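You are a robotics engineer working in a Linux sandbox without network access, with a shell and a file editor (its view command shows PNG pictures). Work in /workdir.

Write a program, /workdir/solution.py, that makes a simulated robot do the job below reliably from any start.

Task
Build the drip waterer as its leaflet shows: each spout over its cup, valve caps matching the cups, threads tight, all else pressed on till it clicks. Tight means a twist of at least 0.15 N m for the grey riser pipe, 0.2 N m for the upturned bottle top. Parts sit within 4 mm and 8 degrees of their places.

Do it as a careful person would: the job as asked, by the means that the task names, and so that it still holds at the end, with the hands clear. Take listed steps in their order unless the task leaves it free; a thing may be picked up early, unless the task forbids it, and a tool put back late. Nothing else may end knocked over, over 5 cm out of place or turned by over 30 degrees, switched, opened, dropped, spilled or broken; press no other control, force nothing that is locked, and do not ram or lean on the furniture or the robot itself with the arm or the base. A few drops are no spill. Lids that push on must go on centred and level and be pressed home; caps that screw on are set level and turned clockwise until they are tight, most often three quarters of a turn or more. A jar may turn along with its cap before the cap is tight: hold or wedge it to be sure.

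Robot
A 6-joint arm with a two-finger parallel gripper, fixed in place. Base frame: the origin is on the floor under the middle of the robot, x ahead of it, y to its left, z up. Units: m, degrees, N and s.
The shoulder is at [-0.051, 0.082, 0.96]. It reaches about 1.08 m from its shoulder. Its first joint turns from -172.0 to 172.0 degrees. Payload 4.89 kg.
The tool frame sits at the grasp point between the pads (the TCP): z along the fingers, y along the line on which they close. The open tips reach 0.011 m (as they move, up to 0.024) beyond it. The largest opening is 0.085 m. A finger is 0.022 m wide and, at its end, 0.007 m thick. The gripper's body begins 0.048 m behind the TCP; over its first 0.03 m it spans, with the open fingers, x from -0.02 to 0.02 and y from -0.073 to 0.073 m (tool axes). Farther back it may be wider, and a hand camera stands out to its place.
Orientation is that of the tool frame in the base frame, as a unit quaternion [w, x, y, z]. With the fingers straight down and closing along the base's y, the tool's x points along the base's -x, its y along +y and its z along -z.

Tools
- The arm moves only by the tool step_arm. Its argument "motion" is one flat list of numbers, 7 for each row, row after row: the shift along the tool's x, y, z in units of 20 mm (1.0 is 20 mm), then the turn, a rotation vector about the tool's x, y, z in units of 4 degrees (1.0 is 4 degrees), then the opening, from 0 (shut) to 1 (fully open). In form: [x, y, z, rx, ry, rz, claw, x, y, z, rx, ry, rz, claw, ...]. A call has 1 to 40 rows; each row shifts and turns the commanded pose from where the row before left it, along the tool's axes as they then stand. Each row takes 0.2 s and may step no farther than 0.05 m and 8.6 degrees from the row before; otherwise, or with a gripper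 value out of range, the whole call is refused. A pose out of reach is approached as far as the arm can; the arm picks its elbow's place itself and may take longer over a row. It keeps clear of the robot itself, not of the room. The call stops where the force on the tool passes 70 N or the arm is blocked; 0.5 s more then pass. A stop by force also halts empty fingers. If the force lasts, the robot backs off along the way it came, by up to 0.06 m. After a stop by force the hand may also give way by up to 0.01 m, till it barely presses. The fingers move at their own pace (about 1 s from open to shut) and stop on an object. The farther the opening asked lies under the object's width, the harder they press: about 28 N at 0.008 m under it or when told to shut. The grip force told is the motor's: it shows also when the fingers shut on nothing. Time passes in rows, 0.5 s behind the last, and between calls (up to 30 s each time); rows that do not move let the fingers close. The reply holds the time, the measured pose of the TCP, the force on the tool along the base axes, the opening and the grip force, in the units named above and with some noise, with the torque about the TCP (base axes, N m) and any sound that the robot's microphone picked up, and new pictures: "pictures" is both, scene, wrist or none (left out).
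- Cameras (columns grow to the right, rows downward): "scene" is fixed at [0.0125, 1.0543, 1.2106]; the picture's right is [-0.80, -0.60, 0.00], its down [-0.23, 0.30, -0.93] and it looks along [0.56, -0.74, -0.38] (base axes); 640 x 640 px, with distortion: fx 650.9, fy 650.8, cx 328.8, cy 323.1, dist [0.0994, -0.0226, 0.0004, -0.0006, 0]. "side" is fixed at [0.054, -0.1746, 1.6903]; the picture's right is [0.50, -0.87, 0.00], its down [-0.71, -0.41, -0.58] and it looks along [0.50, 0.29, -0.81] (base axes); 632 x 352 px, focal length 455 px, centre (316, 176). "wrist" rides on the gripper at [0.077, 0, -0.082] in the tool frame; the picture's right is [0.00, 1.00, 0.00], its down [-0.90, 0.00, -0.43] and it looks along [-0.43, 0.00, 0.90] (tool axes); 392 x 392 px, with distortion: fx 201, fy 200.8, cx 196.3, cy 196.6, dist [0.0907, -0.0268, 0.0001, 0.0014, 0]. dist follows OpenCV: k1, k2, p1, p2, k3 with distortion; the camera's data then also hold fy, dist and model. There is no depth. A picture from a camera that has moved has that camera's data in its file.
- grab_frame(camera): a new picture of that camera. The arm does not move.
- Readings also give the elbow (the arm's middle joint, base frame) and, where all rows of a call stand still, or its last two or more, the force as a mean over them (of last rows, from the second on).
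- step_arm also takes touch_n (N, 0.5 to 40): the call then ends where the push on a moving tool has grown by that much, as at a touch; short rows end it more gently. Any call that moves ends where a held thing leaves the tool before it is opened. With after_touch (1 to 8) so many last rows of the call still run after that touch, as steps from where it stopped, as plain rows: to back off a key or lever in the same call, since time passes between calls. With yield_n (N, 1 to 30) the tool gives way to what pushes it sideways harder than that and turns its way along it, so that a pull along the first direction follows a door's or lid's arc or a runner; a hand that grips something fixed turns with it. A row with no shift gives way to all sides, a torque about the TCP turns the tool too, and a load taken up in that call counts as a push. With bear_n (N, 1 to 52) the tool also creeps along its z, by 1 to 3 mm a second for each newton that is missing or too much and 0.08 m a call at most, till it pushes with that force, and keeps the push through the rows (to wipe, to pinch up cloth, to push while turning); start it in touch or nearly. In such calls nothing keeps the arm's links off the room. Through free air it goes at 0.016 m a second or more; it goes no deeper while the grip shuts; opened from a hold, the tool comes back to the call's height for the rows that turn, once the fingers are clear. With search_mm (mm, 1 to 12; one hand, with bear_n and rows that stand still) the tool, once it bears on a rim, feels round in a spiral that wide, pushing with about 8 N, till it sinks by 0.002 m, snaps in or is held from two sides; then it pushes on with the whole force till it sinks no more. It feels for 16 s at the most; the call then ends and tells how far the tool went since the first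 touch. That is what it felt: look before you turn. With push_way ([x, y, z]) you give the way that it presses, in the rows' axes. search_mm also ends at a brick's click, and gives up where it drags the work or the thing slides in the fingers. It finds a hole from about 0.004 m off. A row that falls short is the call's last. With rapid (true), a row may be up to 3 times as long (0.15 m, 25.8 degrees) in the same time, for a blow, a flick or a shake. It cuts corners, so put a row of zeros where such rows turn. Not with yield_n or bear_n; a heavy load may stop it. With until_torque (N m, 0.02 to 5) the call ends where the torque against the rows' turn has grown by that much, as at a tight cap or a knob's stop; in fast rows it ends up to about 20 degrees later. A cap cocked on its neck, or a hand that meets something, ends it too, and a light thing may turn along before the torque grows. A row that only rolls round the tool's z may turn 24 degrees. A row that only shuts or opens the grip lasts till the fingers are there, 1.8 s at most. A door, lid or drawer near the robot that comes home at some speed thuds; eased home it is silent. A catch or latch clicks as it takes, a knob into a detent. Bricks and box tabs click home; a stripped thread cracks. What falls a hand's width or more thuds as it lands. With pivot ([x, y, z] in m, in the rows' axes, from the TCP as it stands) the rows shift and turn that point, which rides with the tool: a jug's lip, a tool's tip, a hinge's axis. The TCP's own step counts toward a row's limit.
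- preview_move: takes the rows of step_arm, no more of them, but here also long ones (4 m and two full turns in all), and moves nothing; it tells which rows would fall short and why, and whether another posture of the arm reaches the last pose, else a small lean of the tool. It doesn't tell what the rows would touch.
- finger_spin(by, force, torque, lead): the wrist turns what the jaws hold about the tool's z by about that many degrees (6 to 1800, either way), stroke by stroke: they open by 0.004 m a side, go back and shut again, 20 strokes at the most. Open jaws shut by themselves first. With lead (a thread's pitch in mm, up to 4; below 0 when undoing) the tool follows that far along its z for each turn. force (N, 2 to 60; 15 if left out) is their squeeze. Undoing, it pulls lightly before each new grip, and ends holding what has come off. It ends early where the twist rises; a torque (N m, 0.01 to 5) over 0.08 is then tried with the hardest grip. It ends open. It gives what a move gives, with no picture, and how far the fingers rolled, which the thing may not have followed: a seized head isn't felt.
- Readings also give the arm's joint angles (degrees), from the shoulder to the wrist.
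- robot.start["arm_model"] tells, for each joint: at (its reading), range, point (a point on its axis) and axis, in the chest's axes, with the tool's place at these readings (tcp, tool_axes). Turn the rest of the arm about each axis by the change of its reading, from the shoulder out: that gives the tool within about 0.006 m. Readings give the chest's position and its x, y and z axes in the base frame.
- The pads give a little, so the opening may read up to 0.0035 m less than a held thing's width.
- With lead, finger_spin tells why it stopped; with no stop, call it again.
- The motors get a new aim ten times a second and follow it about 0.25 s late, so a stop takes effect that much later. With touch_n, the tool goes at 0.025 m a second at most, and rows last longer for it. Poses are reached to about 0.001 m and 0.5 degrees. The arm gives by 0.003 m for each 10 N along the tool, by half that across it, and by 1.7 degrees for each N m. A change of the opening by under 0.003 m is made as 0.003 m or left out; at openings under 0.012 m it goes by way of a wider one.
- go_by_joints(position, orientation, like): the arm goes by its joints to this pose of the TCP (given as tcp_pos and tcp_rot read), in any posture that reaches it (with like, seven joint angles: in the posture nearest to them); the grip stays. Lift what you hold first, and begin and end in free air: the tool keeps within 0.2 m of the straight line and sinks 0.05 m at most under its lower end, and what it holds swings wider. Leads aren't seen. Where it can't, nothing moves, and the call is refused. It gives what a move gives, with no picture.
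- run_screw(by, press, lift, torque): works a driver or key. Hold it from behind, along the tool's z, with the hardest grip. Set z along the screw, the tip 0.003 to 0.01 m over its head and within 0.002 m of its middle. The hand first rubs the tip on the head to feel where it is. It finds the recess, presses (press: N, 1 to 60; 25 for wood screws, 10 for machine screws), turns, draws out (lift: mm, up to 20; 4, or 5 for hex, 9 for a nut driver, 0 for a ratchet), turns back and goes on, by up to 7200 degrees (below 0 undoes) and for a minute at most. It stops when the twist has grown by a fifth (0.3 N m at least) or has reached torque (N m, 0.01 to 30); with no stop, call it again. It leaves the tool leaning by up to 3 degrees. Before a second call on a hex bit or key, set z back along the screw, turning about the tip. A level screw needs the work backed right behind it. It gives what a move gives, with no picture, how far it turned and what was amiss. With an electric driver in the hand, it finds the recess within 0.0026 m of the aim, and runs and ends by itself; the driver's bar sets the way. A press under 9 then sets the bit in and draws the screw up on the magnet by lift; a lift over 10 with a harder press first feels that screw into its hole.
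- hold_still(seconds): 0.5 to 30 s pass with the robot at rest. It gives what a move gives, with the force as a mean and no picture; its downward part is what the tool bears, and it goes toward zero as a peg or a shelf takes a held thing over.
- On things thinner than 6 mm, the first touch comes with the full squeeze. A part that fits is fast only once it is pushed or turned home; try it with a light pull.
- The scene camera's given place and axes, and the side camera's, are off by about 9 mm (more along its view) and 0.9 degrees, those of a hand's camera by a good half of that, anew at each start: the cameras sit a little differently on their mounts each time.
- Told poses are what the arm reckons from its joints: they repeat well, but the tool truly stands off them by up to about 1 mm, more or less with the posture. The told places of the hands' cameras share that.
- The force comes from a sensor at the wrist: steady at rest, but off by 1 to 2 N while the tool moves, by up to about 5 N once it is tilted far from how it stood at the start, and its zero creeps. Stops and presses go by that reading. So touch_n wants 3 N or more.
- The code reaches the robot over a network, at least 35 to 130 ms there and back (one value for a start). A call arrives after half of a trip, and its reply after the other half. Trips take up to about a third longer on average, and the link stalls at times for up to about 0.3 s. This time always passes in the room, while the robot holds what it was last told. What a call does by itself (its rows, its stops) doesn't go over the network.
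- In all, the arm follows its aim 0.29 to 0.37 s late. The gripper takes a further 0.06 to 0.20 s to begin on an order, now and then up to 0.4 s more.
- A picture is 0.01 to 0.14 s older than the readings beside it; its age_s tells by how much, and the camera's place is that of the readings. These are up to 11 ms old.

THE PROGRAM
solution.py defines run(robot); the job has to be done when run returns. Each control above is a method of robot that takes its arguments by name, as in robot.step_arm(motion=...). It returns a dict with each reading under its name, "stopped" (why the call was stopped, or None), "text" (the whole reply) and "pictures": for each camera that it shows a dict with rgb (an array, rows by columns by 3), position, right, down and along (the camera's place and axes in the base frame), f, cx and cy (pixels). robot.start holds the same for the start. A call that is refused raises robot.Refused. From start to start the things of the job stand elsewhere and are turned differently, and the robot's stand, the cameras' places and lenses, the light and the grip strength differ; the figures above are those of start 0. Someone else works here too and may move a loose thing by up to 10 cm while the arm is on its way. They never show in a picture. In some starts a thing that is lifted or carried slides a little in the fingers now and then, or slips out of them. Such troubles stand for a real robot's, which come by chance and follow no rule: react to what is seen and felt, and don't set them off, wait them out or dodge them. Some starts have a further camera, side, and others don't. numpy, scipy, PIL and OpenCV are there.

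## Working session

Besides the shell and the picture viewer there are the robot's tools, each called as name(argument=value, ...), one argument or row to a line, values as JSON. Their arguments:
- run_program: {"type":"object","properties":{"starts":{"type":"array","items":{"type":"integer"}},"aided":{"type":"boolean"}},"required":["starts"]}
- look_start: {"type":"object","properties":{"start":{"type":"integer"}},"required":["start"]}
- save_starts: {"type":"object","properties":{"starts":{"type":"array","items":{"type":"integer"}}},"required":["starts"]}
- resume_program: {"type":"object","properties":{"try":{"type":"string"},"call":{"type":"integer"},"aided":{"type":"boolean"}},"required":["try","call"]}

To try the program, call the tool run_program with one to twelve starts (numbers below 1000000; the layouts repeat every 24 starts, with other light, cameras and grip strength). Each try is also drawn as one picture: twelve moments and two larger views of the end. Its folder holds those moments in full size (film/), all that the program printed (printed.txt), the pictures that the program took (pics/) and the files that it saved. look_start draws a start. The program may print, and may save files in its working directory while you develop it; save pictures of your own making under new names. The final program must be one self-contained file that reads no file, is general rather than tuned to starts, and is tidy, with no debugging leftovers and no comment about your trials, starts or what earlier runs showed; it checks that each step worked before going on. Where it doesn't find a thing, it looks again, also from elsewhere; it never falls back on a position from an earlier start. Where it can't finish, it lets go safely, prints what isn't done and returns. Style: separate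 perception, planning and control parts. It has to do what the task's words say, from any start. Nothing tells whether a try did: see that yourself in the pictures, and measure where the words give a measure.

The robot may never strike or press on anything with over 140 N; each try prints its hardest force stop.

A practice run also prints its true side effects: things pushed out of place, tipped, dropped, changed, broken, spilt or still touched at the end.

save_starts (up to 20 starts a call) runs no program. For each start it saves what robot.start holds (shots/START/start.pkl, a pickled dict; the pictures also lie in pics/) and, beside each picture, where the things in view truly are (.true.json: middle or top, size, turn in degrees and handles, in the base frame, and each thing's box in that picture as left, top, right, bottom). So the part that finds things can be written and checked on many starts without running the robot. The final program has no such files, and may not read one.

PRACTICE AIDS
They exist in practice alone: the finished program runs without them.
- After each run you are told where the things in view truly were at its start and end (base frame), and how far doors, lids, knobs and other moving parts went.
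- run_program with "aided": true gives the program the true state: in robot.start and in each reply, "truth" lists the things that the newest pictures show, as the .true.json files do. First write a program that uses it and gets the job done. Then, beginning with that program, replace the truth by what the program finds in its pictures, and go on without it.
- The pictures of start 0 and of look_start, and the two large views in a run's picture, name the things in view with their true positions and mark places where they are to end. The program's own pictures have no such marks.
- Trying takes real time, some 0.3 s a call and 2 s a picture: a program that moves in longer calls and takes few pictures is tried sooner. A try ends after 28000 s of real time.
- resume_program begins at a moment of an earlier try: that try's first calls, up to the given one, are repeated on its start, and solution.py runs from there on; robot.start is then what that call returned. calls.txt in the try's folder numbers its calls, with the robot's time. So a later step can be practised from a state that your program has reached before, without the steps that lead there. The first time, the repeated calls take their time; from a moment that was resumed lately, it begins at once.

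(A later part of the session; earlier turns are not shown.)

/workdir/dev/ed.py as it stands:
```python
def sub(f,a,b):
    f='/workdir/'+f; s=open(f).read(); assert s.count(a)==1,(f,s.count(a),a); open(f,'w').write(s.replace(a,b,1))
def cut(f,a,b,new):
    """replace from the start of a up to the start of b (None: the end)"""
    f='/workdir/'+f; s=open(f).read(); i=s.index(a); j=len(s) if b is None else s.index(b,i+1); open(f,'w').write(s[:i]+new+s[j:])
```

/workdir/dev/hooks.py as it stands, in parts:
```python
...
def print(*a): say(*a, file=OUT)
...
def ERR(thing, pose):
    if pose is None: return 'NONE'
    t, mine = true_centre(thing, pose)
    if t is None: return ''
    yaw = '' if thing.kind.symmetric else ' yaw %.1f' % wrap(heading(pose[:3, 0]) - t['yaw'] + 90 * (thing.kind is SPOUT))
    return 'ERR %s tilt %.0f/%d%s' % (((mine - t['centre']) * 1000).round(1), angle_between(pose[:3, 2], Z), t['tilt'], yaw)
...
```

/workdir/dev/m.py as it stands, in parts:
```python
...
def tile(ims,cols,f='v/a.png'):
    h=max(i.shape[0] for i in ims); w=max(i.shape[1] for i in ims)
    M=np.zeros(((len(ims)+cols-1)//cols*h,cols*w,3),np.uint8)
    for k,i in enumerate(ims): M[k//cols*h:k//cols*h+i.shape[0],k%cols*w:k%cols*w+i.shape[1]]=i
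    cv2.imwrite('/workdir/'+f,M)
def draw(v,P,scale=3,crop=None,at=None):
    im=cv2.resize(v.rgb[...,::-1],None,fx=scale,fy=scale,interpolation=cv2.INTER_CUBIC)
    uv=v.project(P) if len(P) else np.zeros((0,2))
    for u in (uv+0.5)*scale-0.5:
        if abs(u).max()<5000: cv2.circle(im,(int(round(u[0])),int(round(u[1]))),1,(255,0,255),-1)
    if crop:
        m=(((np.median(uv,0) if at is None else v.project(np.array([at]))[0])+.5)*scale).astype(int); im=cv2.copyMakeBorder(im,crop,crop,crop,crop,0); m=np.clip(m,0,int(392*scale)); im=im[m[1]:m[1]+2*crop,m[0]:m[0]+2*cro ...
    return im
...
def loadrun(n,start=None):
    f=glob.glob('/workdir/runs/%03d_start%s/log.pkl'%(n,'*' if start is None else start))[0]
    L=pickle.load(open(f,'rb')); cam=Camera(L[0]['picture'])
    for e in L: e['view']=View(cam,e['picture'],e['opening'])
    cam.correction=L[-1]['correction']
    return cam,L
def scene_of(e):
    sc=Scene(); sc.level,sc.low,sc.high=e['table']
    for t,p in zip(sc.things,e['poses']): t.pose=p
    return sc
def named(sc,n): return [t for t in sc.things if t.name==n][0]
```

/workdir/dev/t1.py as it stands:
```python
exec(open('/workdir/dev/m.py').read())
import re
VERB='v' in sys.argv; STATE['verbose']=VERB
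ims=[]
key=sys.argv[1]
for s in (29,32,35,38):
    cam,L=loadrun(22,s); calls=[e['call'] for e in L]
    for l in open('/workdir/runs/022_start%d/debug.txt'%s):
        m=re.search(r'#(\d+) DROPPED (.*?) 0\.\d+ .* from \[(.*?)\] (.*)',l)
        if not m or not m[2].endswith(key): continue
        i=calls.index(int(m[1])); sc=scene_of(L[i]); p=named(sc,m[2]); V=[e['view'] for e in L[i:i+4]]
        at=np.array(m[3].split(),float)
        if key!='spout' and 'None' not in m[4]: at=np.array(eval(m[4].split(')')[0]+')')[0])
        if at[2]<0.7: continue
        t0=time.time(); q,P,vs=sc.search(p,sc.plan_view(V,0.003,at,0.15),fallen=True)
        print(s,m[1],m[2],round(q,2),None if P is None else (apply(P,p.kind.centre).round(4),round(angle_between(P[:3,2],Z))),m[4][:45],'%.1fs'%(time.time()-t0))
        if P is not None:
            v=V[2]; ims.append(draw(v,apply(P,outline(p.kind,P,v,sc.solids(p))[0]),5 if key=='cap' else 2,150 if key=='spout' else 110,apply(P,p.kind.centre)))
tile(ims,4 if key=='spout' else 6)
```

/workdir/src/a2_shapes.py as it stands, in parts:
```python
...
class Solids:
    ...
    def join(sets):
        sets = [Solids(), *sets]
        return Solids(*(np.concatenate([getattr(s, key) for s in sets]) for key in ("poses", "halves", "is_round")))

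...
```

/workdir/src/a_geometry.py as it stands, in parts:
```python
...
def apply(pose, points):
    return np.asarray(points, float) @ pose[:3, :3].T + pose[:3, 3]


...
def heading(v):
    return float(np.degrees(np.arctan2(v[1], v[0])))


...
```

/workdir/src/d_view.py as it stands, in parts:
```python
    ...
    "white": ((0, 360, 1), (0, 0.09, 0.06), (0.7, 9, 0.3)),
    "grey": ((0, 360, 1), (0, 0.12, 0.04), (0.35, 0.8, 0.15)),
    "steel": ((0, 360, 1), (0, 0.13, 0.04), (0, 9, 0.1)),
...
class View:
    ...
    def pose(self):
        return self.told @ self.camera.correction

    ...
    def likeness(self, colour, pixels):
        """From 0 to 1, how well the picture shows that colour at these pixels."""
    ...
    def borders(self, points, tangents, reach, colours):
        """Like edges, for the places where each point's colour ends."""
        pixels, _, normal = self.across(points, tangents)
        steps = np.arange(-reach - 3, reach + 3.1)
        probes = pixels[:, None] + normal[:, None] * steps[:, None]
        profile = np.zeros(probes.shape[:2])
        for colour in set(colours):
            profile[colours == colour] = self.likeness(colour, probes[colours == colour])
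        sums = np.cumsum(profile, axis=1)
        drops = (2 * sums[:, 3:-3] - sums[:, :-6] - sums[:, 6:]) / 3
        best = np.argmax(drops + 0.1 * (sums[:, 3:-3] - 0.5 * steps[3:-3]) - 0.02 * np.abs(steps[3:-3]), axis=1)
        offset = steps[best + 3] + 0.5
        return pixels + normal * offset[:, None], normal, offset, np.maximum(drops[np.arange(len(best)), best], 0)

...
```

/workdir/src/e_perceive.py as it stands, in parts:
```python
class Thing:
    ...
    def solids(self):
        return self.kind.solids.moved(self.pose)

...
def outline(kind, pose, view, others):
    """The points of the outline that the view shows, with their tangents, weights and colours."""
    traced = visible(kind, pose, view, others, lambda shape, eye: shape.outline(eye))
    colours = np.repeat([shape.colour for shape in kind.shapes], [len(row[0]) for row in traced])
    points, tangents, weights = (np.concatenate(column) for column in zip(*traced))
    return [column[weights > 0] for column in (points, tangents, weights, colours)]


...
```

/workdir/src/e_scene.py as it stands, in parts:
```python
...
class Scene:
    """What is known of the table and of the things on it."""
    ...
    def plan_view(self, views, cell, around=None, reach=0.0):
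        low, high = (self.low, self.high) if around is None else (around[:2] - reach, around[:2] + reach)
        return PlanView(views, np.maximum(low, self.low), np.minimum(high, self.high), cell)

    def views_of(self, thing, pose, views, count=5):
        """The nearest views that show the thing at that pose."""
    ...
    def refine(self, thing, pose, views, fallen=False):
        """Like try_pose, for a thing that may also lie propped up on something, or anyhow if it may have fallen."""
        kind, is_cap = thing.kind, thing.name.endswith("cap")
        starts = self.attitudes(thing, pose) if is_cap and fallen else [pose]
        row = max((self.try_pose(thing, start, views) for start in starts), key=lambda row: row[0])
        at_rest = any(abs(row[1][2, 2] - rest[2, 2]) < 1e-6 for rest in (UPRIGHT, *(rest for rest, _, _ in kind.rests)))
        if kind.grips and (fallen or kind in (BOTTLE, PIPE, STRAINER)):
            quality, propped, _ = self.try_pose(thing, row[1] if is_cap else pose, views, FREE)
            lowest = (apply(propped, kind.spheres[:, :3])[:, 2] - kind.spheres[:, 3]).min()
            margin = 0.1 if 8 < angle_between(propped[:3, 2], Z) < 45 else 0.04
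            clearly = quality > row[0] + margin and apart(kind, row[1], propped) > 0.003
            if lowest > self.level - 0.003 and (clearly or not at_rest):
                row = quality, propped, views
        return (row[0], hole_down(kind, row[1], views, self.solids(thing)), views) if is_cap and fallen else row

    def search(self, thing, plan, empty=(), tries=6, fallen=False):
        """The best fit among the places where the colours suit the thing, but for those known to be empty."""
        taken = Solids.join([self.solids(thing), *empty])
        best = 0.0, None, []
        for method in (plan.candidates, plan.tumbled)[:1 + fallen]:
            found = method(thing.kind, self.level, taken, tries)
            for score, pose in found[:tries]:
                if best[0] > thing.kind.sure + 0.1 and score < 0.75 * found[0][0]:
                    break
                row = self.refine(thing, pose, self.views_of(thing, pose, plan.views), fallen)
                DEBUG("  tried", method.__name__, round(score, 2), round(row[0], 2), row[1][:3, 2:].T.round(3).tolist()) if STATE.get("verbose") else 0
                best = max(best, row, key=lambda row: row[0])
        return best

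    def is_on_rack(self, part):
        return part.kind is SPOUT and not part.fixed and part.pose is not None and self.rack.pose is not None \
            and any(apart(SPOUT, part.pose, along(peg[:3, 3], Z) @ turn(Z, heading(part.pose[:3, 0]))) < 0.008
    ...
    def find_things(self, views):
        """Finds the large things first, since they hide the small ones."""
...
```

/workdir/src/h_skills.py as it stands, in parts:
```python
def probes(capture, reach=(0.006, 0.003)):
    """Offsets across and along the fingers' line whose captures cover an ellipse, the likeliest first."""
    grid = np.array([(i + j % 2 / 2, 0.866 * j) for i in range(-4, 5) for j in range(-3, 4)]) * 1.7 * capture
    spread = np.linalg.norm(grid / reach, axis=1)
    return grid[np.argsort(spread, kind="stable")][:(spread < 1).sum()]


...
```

```bash
cd /workdir && python - <<'E'
exec(open('dev/ed.py').read())
sub('src/d_view.py','''            profile[colours == colour] = self.likeness(colour, probes[colours == colour])
''','''            profile[colours == colour] = self.likeness(colour, probes[colours == colour])
        profile = np.maximum(profile, 0.8 * self.likeness("glare", probes) * (steps < reach / 2))
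''')
sub('src/d_view.py','''    "grey": (''','''    "glare": ((0, 360, 1), (0, 0.45, 0.1), (1.0, 9, 0.08)),
    "grey": (''')
sub('src/e_scene.py','''                best = max(best, row, key=lambda row: row[0])
        return best
''','''                best = max(best, row, key=lambda row: row[0])
        for _ in range(3 if fallen and best[1] is not None else 0):
            best = max(best, self.refine(thing, best[1], best[2], fallen), key=lambda row: row[0])
        return best
''')
E
python dev/t1.py cup; python dev/t1.py lid;  python dev/t1.py strainer
```

```text
29 70 red cup 0.38 (array([0.4756, 0.0361, 0.7457]), 92) ([0.475, 0.035, 0.742], 90, 103.0) [] 2.6s
29 171 yellow cup 0.71 (array([0.469 , 0.5517, 0.7425]), 87) ([0.468, 0.552, 0.742], 90, -148.0) [] 3.1s
29 347 blue cup 0.61 (array([0.4115, 0.429 , 0.7416]), 90) ([0.41, 0.429, 0.742], 90, 83.0) ['thud'] 2.4s
29 456 white cup 0.64 (array([0.4677, 0.2971, 0.7568]), 4) ([0.467, 0.297, 0.757], 0, 62.0) [] 2.6s
32 70 red cup 0.38 (array([0.4502, 0.2049, 0.7397]), 74) ([0.45, 0.205, 0.742], 90, 124.0) [] 2.5s
32 338 blue cup 0.67 (array([ 0.4988, -0.0607,  0.7583]), 1) ([0.499, -0.061, 0.757], 0, -93.0) [] 2.4s
32 471 white cup 0.73 (array([0.5418, 0.5987, 0.7425]), 88) ([0.541, 0.599, 0.742], 90, 101.0) [] 3.2s
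35 69 red cup 0.7 (array([ 0.4273, -0.15  ,  0.7436]), 87) ([0.427, -0.15, 0.744], 90, -139.0) [] 3.0s
35 148 yellow cup 0.71 (array([0.3753, 0.2421, 0.7409]), 90) ([0.376, 0.242, 0.742], 90, 136.0) [] 2.6s
35 324 blue cup 0.66 (array([0.4515, 0.0955, 0.7572]), 1) ([0.453, 0.095, 0.757], 0, -90.0) [] 2.7s
35 458 white cup 0.71 (array([0.455 , 0.3743, 0.7423]), 90) ([0.456, 0.374, 0.742], 90, -116.0) [] 2.9s
38 70 red cup 0.61 (array([0.5607, 0.2073, 0.743 ]), 90) ([0.561, 0.207, 0.745], 90, 97.0) [] 3.4s
38 309 blue cup 0.7 (array([ 0.5707, -0.0199,  0.7415]), 89) ([0.571, -0.021, 0.742], 90, 155.0) [] 2.7s
38 452 white cup 0.35 (array([0.5033, 0.3745, 0.7549]), 65) ([0.493, 0.358, 0.75], 90, -175.0) [] 3.4s
29 425 lid 0.8 (array([0.5505, 0.7133, 0.7348]), 1) None [] 1.3s
32 439 lid 0.81 (array([0.556 , 0.7185, 0.7355]), 0) None [] 1.3s
35 426 lid 0.79 (array([0.4893, 0.5857, 0.7346]), 1) None ['thud'] 1.3s
38 420 lid 0.8 (array([0.5398, 0.5861, 0.7352]), 0) None ['thud'] 1.3s
29 393 strainer 0.69 (array([0.6366, 0.6361, 0.7288]), 85) ([0.635, 0.636, 0.728], 83, 111.0) [] 1.9s
32 408 strainer 0.6 (array([0.573 , 0.4545, 0.7284]), 81) ([0.573, 0.455, 0.728], 83, -54.0) [] 2.2s
35 394 strainer 0.72 (array([0.353 , 0.4844, 0.728 ]), 85) ([0.354, 0.485, 0.728], 83, -121.0) [] 1.7s
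38 388 strainer 0.68 (array([0.5528, 0.5315, 0.7286]), 84) ([0.553, 0.531, 0.728], 83, 57.0) [] 2.0s
```

```bash
cd /workdir && cat > dev/t2.py <<'E'
exec(open('/workdir/dev/m.py').read())
ims=[]
for s,call,name,at in ((29,70,'red cup',[0.475,0.035,0.742]),(32,70,'red cup',[0.45,0.205,0.742]),(38,452,'white cup',[0.493,0.358,0.75])):
    cam,L=loadrun(22,s); calls=[e['call'] for e in L]; i=calls.index(call); sc=scene_of(L[i]); p=named(sc,name); V=[e['view'] for e in L[i:i+4]]
    q,P,vs=sc.search(p,sc.plan_view(V,0.003,np.array(at),0.15),fallen=True)
    for v in V:
        ims.append(draw(v,apply(P,outline(p.kind,P,v,sc.solids(p))[0]),2,110,at))
    for v in V[1:3]:
        g=np.stack(np.meshgrid(np.arange(392.),np.arange(392.)),-1)
        import copy; w=copy.copy(v); w.rgb=np.uint8(255*np.stack([v.likeness(name.split()[0],g),v.likeness('glare',g),v.likeness('table',g)],-1))
        ims.append(draw(w,[],2,110,at))
tile(ims,6)
E
python dev/t2.py
```

```text
(no output)
```

View /workdir/v/a.png

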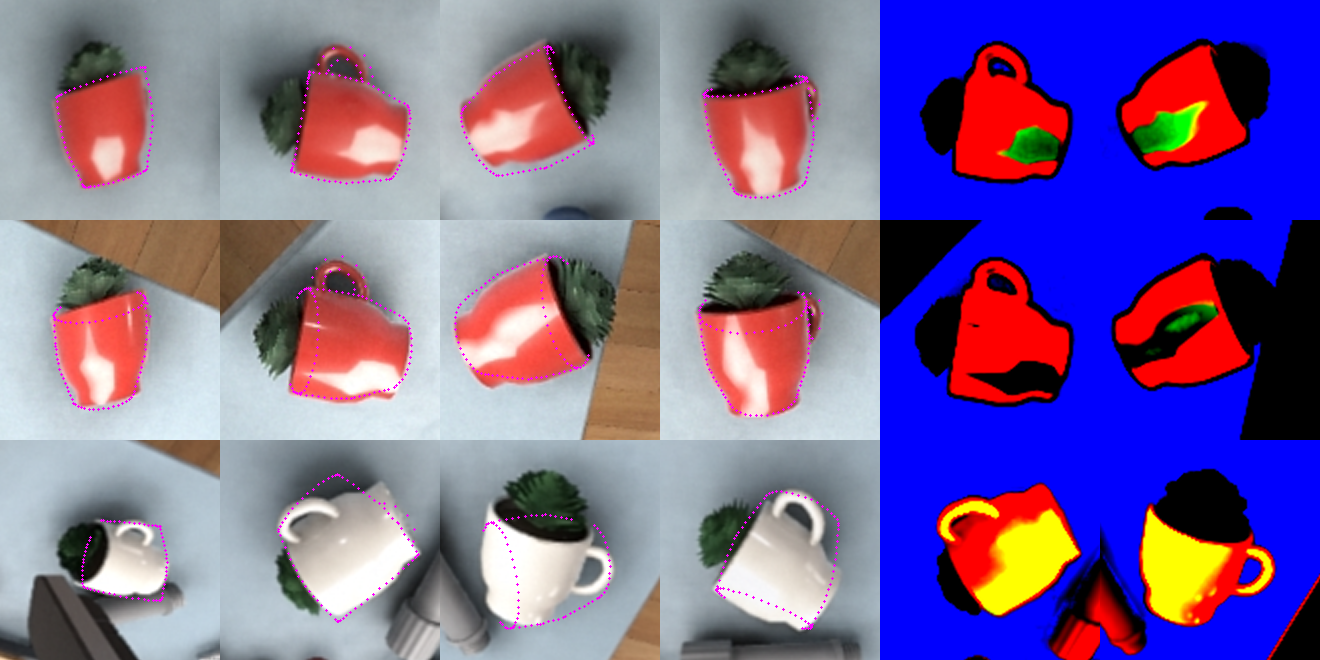

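```bash
cd /workdir && cat > dev/t3.py <<'E'
exec(open('/workdir/dev/m.py').read())
for s,call,name in ((29,70,'red succ'),(32,70,'red succ'),(38,452,'white succ'),(35,69,'red succ')):
    cam,L=loadrun(22,s); calls=[e['call'] for e in L]; i=calls.index(call)
    print(s,[[(t['centre'],t['tilt'],t['yaw']) for t in e['truth'] if name in t['name']] for e in L[i:i+6]])
E
python dev/t3.py
```

```text
29 [[([0.475, 0.035, 0.742], 90, 103.0)], [([0.475, 0.035, 0.742], 90, 103.0)], [([0.475, 0.035, 0.742], 90, 103.0)], [([0.475, 0.035, 0.742], 90, 103.0)], [([0.475, 0.035, 0.742], 90, 103.0)], [([0.475, 0.035, 0.742], 90, 103.0)]]
32 [[([0.45, 0.205, 0.742], 90, 124.0)], [([0.45, 0.205, 0.742], 90, 124.0)], [([0.45, 0.205, 0.742], 90, 124.0)], [([0.45, 0.205, 0.742], 90, 124.0)], [([0.45, 0.205, 0.742], 90, 124.0)], [([0.45, 0.205, 0.742], 90, 124.0)]]
38 [[([0.493, 0.358, 0.75], 90, -175.0)], [([0.493, 0.358, 0.75], 90, -175.0)], [([0.493, 0.358, 0.75], 90, -175.0)], [([0.493, 0.358, 0.75], 90, -175.0)]]
35 [[([0.427, -0.15, 0.744], 90, -139.0)], [([0.427, -0.15, 0.744], 90, -139.0)], [([0.427, -0.15, 0.744], 90, -139.0)], [([0.427, -0.15, 0.744], 90, -139.0)], [([0.427, -0.15, 0.744], 90, -139.0)], [([0.427, -0.15, 0.744], 90, -139.0)]]
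```

```bash
cd /workdir && python - <<'E'
exec(open('dev/ed.py').read())
sub('src/d_view.py','''        profile = np.maximum(profile, 0.8 * self.likeness("glare", probes) * (steps < reach / 2))
''','')
sub('src/d_view.py','''    "glare": ((0, 360, 1), (0, 0.45, 0.1), (1.0, 9, 0.08)),
''','')
sub('src/e_scene.py','''lowest > self.level - 0.003 and''','''lowest > self.level - (0.003 if kind.symmetric else 0.008) and''')
E
python dev/t1.py cup; python dev/t1.py spout
```

```text
29 70 red cup 0.63 (array([0.4763, 0.0349, 0.7403]), 90) ([0.475, 0.035, 0.742], 90, 103.0) [] 3.0s
29 171 yellow cup 0.7 (array([0.4689, 0.5517, 0.7425]), 87) ([0.468, 0.552, 0.742], 90, -148.0) [] 3.4s
29 347 blue cup 0.61 (array([0.4115, 0.429 , 0.7416]), 90) ([0.41, 0.429, 0.742], 90, 83.0) ['thud'] 2.6s
29 456 white cup 0.64 (array([0.4677, 0.2971, 0.7568]), 4) ([0.467, 0.297, 0.757], 0, 62.0) [] 2.8s
32 70 red cup 0.67 (array([0.4505, 0.2044, 0.7407]), 89) ([0.45, 0.205, 0.742], 90, 124.0) [] 2.8s
32 338 blue cup 0.67 (array([ 0.499 , -0.0606,  0.7583]), 1) ([0.499, -0.061, 0.757], 0, -93.0) [] 2.8s
32 471 white cup 0.73 (array([0.5417, 0.5987, 0.7424]), 88) ([0.541, 0.599, 0.742], 90, 101.0) [] 3.7s
35 69 red cup 0.71 (array([ 0.4268, -0.1494,  0.7433]), 89) ([0.427, -0.15, 0.744], 90, -139.0) [] 3.2s
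35 148 yellow cup 0.71 (array([0.3754, 0.2421, 0.7408]), 90) ([0.376, 0.242, 0.742], 90, 136.0) [] 2.9s
35 324 blue cup 0.66 (array([0.4516, 0.0955, 0.7573]), 1) ([0.453, 0.095, 0.757], 0, -90.0) [] 3.0s
35 458 white cup 0.71 (array([0.455 , 0.3743, 0.7423]), 90) ([0.456, 0.374, 0.742], 90, -116.0) [] 3.3s
38 70 red cup 0.61 (array([0.5609, 0.2073, 0.743 ]), 90) ([0.561, 0.207, 0.745], 90, 97.0) [] 3.9s
38 309 blue cup 0.7 (array([ 0.5707, -0.0199,  0.7415]), 89) ([0.571, -0.021, 0.742], 90, 155.0) [] 2.9s
38 452 white cup 0.36 (array([0.5039, 0.3735, 0.7543]), 64) ([0.493, 0.358, 0.75], 90, -175.0) [] 3.4s
29 140 red cup's spout 0.61 (array([ 0.9089, -0.1244,  0.7435]), 106) ([0.822, -0.114, 0.787], 1, 176.0) ['thud'] 1.7s
29 240 blue cup's spout 0.68 (array([ 0.8078, -0.0719,  0.7394]), 94) ([0.822, -0.114, 0.787], 1, 176.0) [] 1.7s
32 140 red cup's spout 0.37 (array([ 0.8044, -0.017 ,  0.8324]), 100) ([0.944, -0.111, 0.787], 1, 170.0) [] 1.2s
32 232 blue cup's spout 0.6 (array([ 0.7825, -0.0549,  0.7401]), 94) ([0.88, -0.104, 0.787], 2, 177.0) [] 1.5s
35 116 red cup's spout 0.65 (array([ 0.6763, -0.1077,  0.7392]), 92) ([0.634, -0.123, 0.787], 1, 178.0) [] 1.3s
35 218 blue cup's spout 0.68 (array([ 0.6007, -0.0958,  0.7415]), 86) ([0.514, -0.119, 0.787], 1, 178.0) [] 1.7s
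38 116 red cup's spout 0.66 (array([ 0.8381, -0.06  ,  0.74  ]), 95) ([0.819, -0.107, 0.787], 1, -162.0) [] 1.3s
38 216 blue cup's spout 0.61 (array([ 0.8357, -0.0618,  0.7393]), 89) ([0.705, -0.144, 0.787], 1, -162.0) [] 1.3s
```

```bash
cd /workdir && python - <<'E'
import glob,re,numpy as np
rows=[]
for f in sorted(glob.glob('runs/0(19|2[01])_start*/debug.txt')+glob.glob('runs/02[01]_start*/debug.txt')+glob.glob('runs/019_start*/debug.txt')):
    part=''
    L=open(f).read().splitlines()
    for i,l in enumerate(L):
        if '=====' in l: part=l.split('===== ')[1]
        m=re.search(r'in hand (\S+) (ERR \[(.*?)\] tilt (\d+)/(\d+)( yaw (.*))?)?',l)
        if m:
            e=np.array(m[3].split(),float) if m[3] else np.zeros(3)
            low=[x for x in L[i+1:i+8] if 'lowered' in x]
            z=re.search(r'lowered \[(.*?)\]',low[0])[1].split()[2] if low else ''
            rows.append((part.split()[-1],float(m[1]),e,z,f[5:16],m[4],m[5]))
for k in dict.fromkeys(r[0] for r in rows):
    R=[r for r in rows if r[0]==k]; q=np.array([r[1] for r in R]); E=np.array([r[2] for r in R]); z=np.array([float(r[3]) for r in R if r[3]])
    print(k,len(R),'q',np.percentile(q,[0,10,50,100]).round(2),'ez',np.percentile(E[:,2],[0,10,50,90,100]).round(1),'exy',np.percentile(np.hypot(E[:,0],E[:,1]),[50,90,100]).round(1),'low',np.percentile(z,[0,10,50,90,100]).round(1))
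for r in rows:
    if abs(r[2]).max()>1.8: print(r)
E
grep -h "survey" runs/021_start5/debug.txt | cut -c1-1500; grep -n "left the tool" -B3 -A3 runs/021_start{7,9,13}/debug.txt | cut -c1-220
```

```text
cup 47 q [0.4  0.49 0.57 0.68] ez [-1.4 -0.9  0.1  1.   1.6] exy [0.9 1.9 2.2] low [-0.6 -0.3  0.5  1.3  7.2]
cap 58 q [0.12 0.2  0.28 0.6 ] ez [-1.7 -1.3 -0.3  0.5  0.9] exy [0.9 1.3 1.6] low [-1.1  0.4  1.4  2.   8.7]
spout 43 q [0.14 0.22 0.31 0.5 ] ez [-2.  -1.5 -0.8  0.2  0.4] exy [1.2 2.  2.3] low [-0.3  0.3  1.1  2.1 11.3]
pipe 12 q [0.33 0.35 0.4  0.66] ez [-0.8 -0.6  0.3  0.7  0.9] exy [1.  1.8 2. ] low [-0.4  1.6 11.5 12.  12. ]
strainer 10 q [0.14 0.15 0.22 0.32] ez [-1.2 -0.9 -0.2  0.5  0.9] exy [0.8 1.2 1.6] low [-0.1  0.1  0.4  1.1  1.3]
top 10 q [0.32 0.38 0.48 0.52] ez [0. 0. 0. 0. 0.] exy [0. 0. 0.] low [-0.2  0.2 28.6 29.7 30. ]
lid 8 q [0.37 0.39 0.42 0.49] ez [0. 0. 0. 0. 0.] exy [0. 0. 0.] low [-0.5 -0.1  0.8  1.9  1.9]
('cup', 0.55, array([-1.9, -1.2,  0.1]), '1.1', '021_start10', '0', '0')
('spout', 0.28, array([ 1.3,  1.9, -0.8]), '1.8', '021_start12', '0', '0')
('cup', 0.55, array([-0.4,  2.2, -1.4]), '-0.3', '021_start13', '0', '0')
('spout', 0.32, array([ 0.2,  1.4, -2. ]), '0.6', '021_start13', '0', '1')
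('spout', 0.48, array([ 1.2,  1.6, -2. ]), '-0.1', '021_start13', '0', '1')
('spout', 0.42, array([ 1.8,  0.8, -1.9]), '-0.2', '021_start14', '0', '1')
('spout', 0.16, array([ 0.8, -1.9, -1. ]), '1.1', '021_start5/', '0', '2')
('cup', 0.41, array([-1.2,  1.9,  1.6]), '1.6', '021_start6/', '0', '0')
('cup', 0.42, array([0.7, 2.1, 0.2]), '1.5', '021_start7/', '0', '0')
('spout', 0.3, array([ 1.9,  0.3, -1.4]), '1.1', '021_start7/', '0', '1')
  58s #47 survey [('base', 0.79, 'ERR [-0.1 -0.4 -0.7] tilt 0/0 yaw -0.3'), ('leaflet', 0.58, ''), ('spout rack', 0.81, ''), ('block', 0.31, ''), ('red cup', 0.67, 'ERR [-0.   0.2 -0.7] tilt 0/0 yaw -0.5'), ('yellow cup', 0.59, 'ERR [-0.   1.1 -0.7] tilt 0/0 yaw 1.3'), ('blue cup', 0.68, 'ERR [ 0.  -0.2 -0.7] tilt 0/0 yaw -3.1'), ('white cup', 0.62, 'ERR [-0.1 -0.3 -0.7] tilt 0/0 yaw 1.7'), ('red valve cap', 0.84, 'ERR [ 0.7 -0.6 -0.2] tilt 0/0'), ('yellow valve cap', 0.77, 'ERR [ 0.3  0.2 -0.2] tilt 0/0'), ('blue valve cap', 0.85, 'ERR [ 0.6 -0.6 -0.2] tilt 0/0'), ('white valve cap', 0.73, 'ERR [ 1.1  0.3 -0.2] tilt 0/0'), ("red cup's spout", 0.72, 'ERR [-0.1 -0.7 -0.7] tilt 0/1 yaw -0.4'), ("yellow cup's spout", 0.73, 'ERR [ 0.4 -0.7 -0.7] tilt 0/1 yaw 0.1'), ("blue cup's spout", 0.79, 'ERR [ 0.3 -0.8 -0.7] tilt 0/1 yaw 0.2'), ("white cup's spout", 0.81, 'ERR [ 0.5 -0.9 -0.7] tilt 0/1 yaw 0.1'), ('drain cap', 0.78, 'ERR [ 0.6  0.1 -0.7] tilt 0/0'), ('riser pipe', 0.64, 'ERR [-0.4 -0.1 -0.8] tilt 93/93'), ('strainer', 0.63, 'ERR [ 1.1  0.7 -5.2] tilt 0/4'), ('bottle top', 0.82, ''), ('lid', 0.79, '')]
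runs/021_start7/debug.txt-135-  551s #346 grasp (0.037, 0.006, 0.008, 12) 195
runs/021_start7/debug.txt-136-  551s #347 checked 0.59 0.74 0.6
runs/021_start7/debug.txt-137-  551s #347 check yellow cup's spout [ 0.5 -0.2  0. ] ERR [ 1.8 -0.  -0.9] tilt 0/1 yaw -0.9
runs/021_start7/debug.txt:138:  557s #352 TEXT stopped in row 4: the held thing left the tool; the commanded pose is now the measured one
runs/021_start7/debug.txt-139-yellow cup's spout: it slipped out of the fingers
runs/021_start7/debug.txt-140-  561s #353 ===== yellow cup's spout
runs/021_start7/debug.txt-141-  572s #362 confirm yellow cup's spout 0.14 moved [-0.0004  0.0003  0.    ] ERR [53.  29.5 28. ] tilt 0/1 yaw -1.1
--
runs/021_start9/debug.txt-155-  638s #391 grasp (0.037, 0.006, 0.008, 0) 180
runs/021_start9/debug.txt-156-  638s #392 checked 0.48 0.6 1.6
runs/021_start9/debug.txt-157-  638s #392 check white cup's spout [0. 0. 0.] ERR [ 0.1 -1.  -0.3] tilt 0/1 yaw 0.4
runs/021_start9/debug.txt:158:  644s #397 TEXT stopped in row 4: the held thing left the tool; the commanded pose is now the measured one
runs/021_start9/debug.txt-159-white cup's spout: it slipped out of the fingers
runs/021_start9/debug.txt-160-  647s #398 ===== white cup's spout
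runs/021_start9/debug.txt-161-  658s #407 confirm white cup's spout 0.05 moved [0.0023 0.0016 0.    ] ERR [129.2  20.5  88.7] tilt 0/93 yaw 108.0
--
runs/021_start13/debug.txt-26-  172s #108 grasp (0.033, 0.009, 0.008, 0) 195
runs/021_start13/debug.txt-27-  172s #109 checked 0.51 0.59 0.9
runs/021_start13/debug.txt-28-  172s #109 check blue cup [0. 0. 0.] ERR [ 0.3 -0.4 -1. ] tilt 0/0 yaw -1.6
runs/021_start13/debug.txt:29:  180s #116 TEXT stopped in row 5: the held thing left the tool; the commanded pose is now the measured one
runs/021_start13/debug.txt-30-blue cup: it slipped out of the fingers
runs/021_start13/debug.txt-31-  184s #117 ===== blue cup
runs/021_start13/debug.txt-32-  197s #126 confirm blue cup 0.03 moved [-0.0002 -0.0017  0.    ] ERR [-63.3  92.9 132.6] tilt 0/90 yaw 79.2
```

```bash
cd /workdir && for s in 5 6 8 10 11 12 14 15 16; do grep -h "survey" runs/021_start$s/debug.txt | grep -o "('block[^)]*)\|('strainer[^)]*)\|('bottle[^)]*)" | tr '\n' ' '; grep -h "confirm strainer" runs/021_start$s/debug.txt | head -1; done; cat dev/see.py; ls shots | head -30; ls shots/5 shots/5/pics
```

```text
('block', 0.31, '') ('strainer', 0.63, 'ERR [ 1.1  0.7 -5.2] tilt 0/4') ('bottle top', 0.82, '')   886s #499 confirm strainer 0.73 moved [-0.     -0.0001  0.0045] ERR [ 0.1  0.2 -0.7] tilt 3/4
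('block', 0.76, '') ('strainer', 0.6, 'ERR [-1.5 -0.   0.7] tilt 0/0') ('bottle top', 0.79, '')   1020s #622 confirm strainer 0.67 moved [0.0004 0.0005 0.    ] ERR [-1.1  0.5  0.7] tilt 0/0
('block', 0.44, '') ('strainer', 0.73, 'ERR [-0.   0.3  0. ] tilt 0/0') ('bottle top', 0.64, '')   876s #502 confirm strainer 0.73 moved [-0.0002  0.0001  0.    ] ERR [-0.2  0.4  0. ] tilt 0/0
('block', 0.82, '') ('strainer', 0.81, 'ERR [-0.3 -0.9 -0.1] tilt 0/0') ('bottle top', 0.71, '')   843s #508 confirm strainer 0.73 moved [-0.0002  0.0003  0.    ] ERR [-0.5 -0.6 -0.1] tilt 0/0
('block', 0.84, '') ('strainer', 0.74, 'ERR [0.5 0.3 0. ] tilt 0/0') ('bottle top', 0.75, '')   805s #472 confirm strainer 0.72 moved [ 0.0001 -0.0001  0.    ] ERR [0.6 0.2 0. ] tilt 0/0
('block', 0.82, '') ('strainer', 0.68, 'ERR [0.6 0.9 0.1] tilt 0/0') ('bottle top', 0.79, '')   841s #492 confirm strainer 0.67 moved [-0.0001  0.0001  0.    ] ERR [0.5 1.  0.1] tilt 0/0
('block', 0.76, '') ('strainer', 0.72, 'ERR [ 1.  -0.1  0.5] tilt 0/0') ('bottle top', 0.7, '')   794s #470 confirm strainer 0.69 moved [ 0.     -0.0004  0.    ] ERR [ 1.  -0.5  0.5] tilt 0/0
('block', 0.36, '') ('strainer', 0.65, 'ERR [-0.4  0.4  0.2] tilt 0/0') ('bottle top', 0.57, '')   822s #478 confirm strainer 0.72 moved [0.     0.0002 0.    ] ERR [-0.4  0.6  0.2] tilt 0/0
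('block', 0.47, '') ('strainer', 0.67, 'ERR [ 0.8  0.8 -0. ] tilt 0/0') ('bottle top', 0.81, '')   808s #470 confirm strainer 0.67 moved [-0.0002 -0.0001  0.    ] ERR [ 0.6  0.8 -0. ] tilt 0/0
# see.py run:start:call:name[:scale] ...   overlay of the believed pose on logged views
exec(open('/workdir/dev/m.py').read())
ims=[]; cache={}; cols=3; size=220
for a in sys.argv[1:]:
    if a.startswith('c='): cols=int(a[2:]); continue
    if a.startswith('s='): size=int(a[2:]); continue
    r,s,calls,name,*sc_=a.split(':')
    if (r,s) not in cache: cache[r,s]=loadrun(int(r),int(s))
    cam,L=cache[r,s]
    for c in calls.split(','):
        e=min(L,key=lambda e:abs(e['call']-int(c))); sc=scene_of(e); v=e['view']
        if name=='all': im=cv2.resize(overlay(sc,v,2),(2*size,2*size),interpolation=cv2.INTER_AREA)
        else:
            p=[t for t in sc.things if t.name.startswith(name.replace('_',' '))][-1 if name.endswith("'") else 0]; P=v.tool@e['hold'] if e['held']==p.name else p.pose
            pts=apply(P,outline(p.kind,P,v,sc.solids(p))[0]); im=draw(v,pts,float(sc_[0]) if sc_ else 3,size,apply(P,p.kind.centre)).copy()
        cv2.putText(im,'%s #%d %s'%(s,e['call'],e['by'][0][:10]),(4,14),0,0.45,(0,255,255),1); ims.append(im)
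tile(ims,cols)
0
1
10
11
12
13
14
15
16
17
18
19
2
20
21
22
23
3
4
5
6
7
8
9
shots/5:
pics
start.pkl

shots/5/pics:
000_scene.json
000_scene.png
000_scene.true.json
000_side.json
000_side.png
000_side.true.json
000_wrist.json
000_wrist.png
000_wrist.true.json
```

```bash
cd /workdir && cat > dev/t4.py <<'E'
exec(open('/workdir/dev/m.py').read())
ims=[]
for s in map(int,sys.argv[1:]):
    cam,L=loadrun(21,s); n=[i for i,e in enumerate(L) if e['poses'][4] is not None][0]
    V=[e['view'] for e in L[:n]]; sc=Scene(); sc.level,sc.low,sc.high=L[n]['table']; sc.base.pose=L[n]['poses'][0]
    t0=time.time(); sc.find_things(V); print(s,'%.0fs'%(time.time()-t0),' '.join('%s %.2f'%(t.name[:7],t.quality) for t in sc.things[1:]))
    b=sc.block; print('  block',b.pose[:3,3],round(heading(b.pose[:3,0])),'bottle',sc.parts[-2].centre,sc.parts[-2].pose[:3,2],'pipe',sc.parts[-4].centre)
    vs=sc.views_of(b,b.pose,V)[:2]+[e['view'] for e in L if e['by'][1]=='inspect' and np.linalg.norm(e['view'].eye-b.centre)<0.26][:2]
    for v in vs: ims.append(draw(v,apply(b.pose,outline(b.kind,b.pose,v,sc.solids(b))[0]),2,165,b.centre))
    ims+=[np.zeros((1,1,3),np.uint8)]*(4-len(vs))
tile(ims,4)
E
python dev/t4.py 5 8 15 16
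```

```text
Traceback (most recent call last):
  File "/workdir/dev/t4.py", line 6, in <module>
    t0=time.time(); sc.find_things(V); print(s,'%.0fs'%(time.time()-t0),' '.join('%s %.2f'%(t.name[:7],t.quality) for t in sc.things[1:]))
                    ~~~~~~~~~~~~~~^^^
  File "all", line 1148, in find_things
NameError: name 'ERR' is not defined. Did you mean: 'err'?
```

View /workdir/v/a.png

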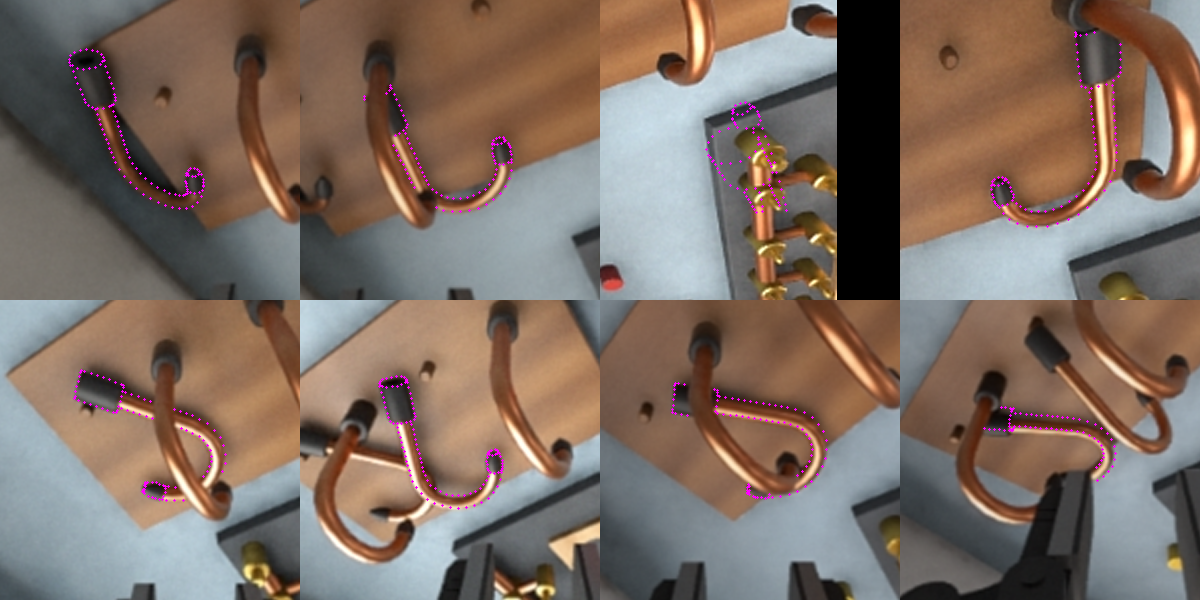

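```bash
cd /workdir && echo "def ERR(*a): return ''" >> dev/m.py && python dev/t4.py 5 8 15 16
```

```text
5 7s leaflet 0.57 spout r 0.42 block 0.32 red cup 0.66 yellow  0.62 blue cu 0.68 white c 0.62 red val 0.84 yellow  0.81 blue va 0.86 white v 0.74 red cup 0.72 yellow  0.73 blue cu 0.79 white c 0.81 drain c 0.78 riser p 0.65 straine 0.76 bottle  0.82 lid 0.79
  block [0.7212 0.6351 0.7193] 103 bottle [0.6853 0.5425 0.7603] [ 0.3816 -0.9243 -0.0027] pipe [0.5956 0.5709 0.7342]
8 6s leaflet 0.54 spout r 0.52 block 0.44 red cup 0.62 yellow  0.67 blue cu 0.64 white c 0.59 red val 0.83 yellow  0.82 blue va 0.86 white v 0.79 red cup 0.52 yellow  0.29 blue cu 0.29 white c 0.25 drain c 0.79 riser p 0.68 straine 0.73 bottle  0.64 lid 0.83
  block [0.7702 0.6357 0.7195] 89 bottle [0.7704 0.5584 0.794 ] [0. 0. 1.] pipe [0.5886 0.5521 0.7344]
15 7s leaflet 0.49 spout r 0.44 block 0.36 red cup 0.55 yellow  0.57 blue cu 0.57 white c 0.50 red val 0.75 yellow  0.80 blue va 0.81 white v 0.71 red cup 0.67 yellow  0.70 blue cu 0.72 white c 0.77 drain c 0.67 riser p 0.63 straine 0.66 bottle  0.57 lid 0.79
  block [0.7146 0.6997 0.7197] 85 bottle [0.7079 0.6232 0.7942] [0. 0. 1.] pipe [0.5938 0.8359 0.7346]
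16 7s leaflet 0.64 spout r 0.45 block 0.47 red cup 0.64 yellow  0.70 blue cu 0.69 white c 0.57 red val 0.85 yellow  0.83 blue va 0.86 white v 0.75 red cup 0.74 yellow  0.78 blue cu 0.81 white c 0.79 drain c 0.81 riser p 0.61 straine 0.66 bottle  0.81 lid 0.79
  block [0.5881 0.6252 0.7195] 94 bottle [0.5852 0.5122 0.7605] [-0.9495  0.3136 -0.0075] pipe [0.4167 0.4118 0.7344]
```

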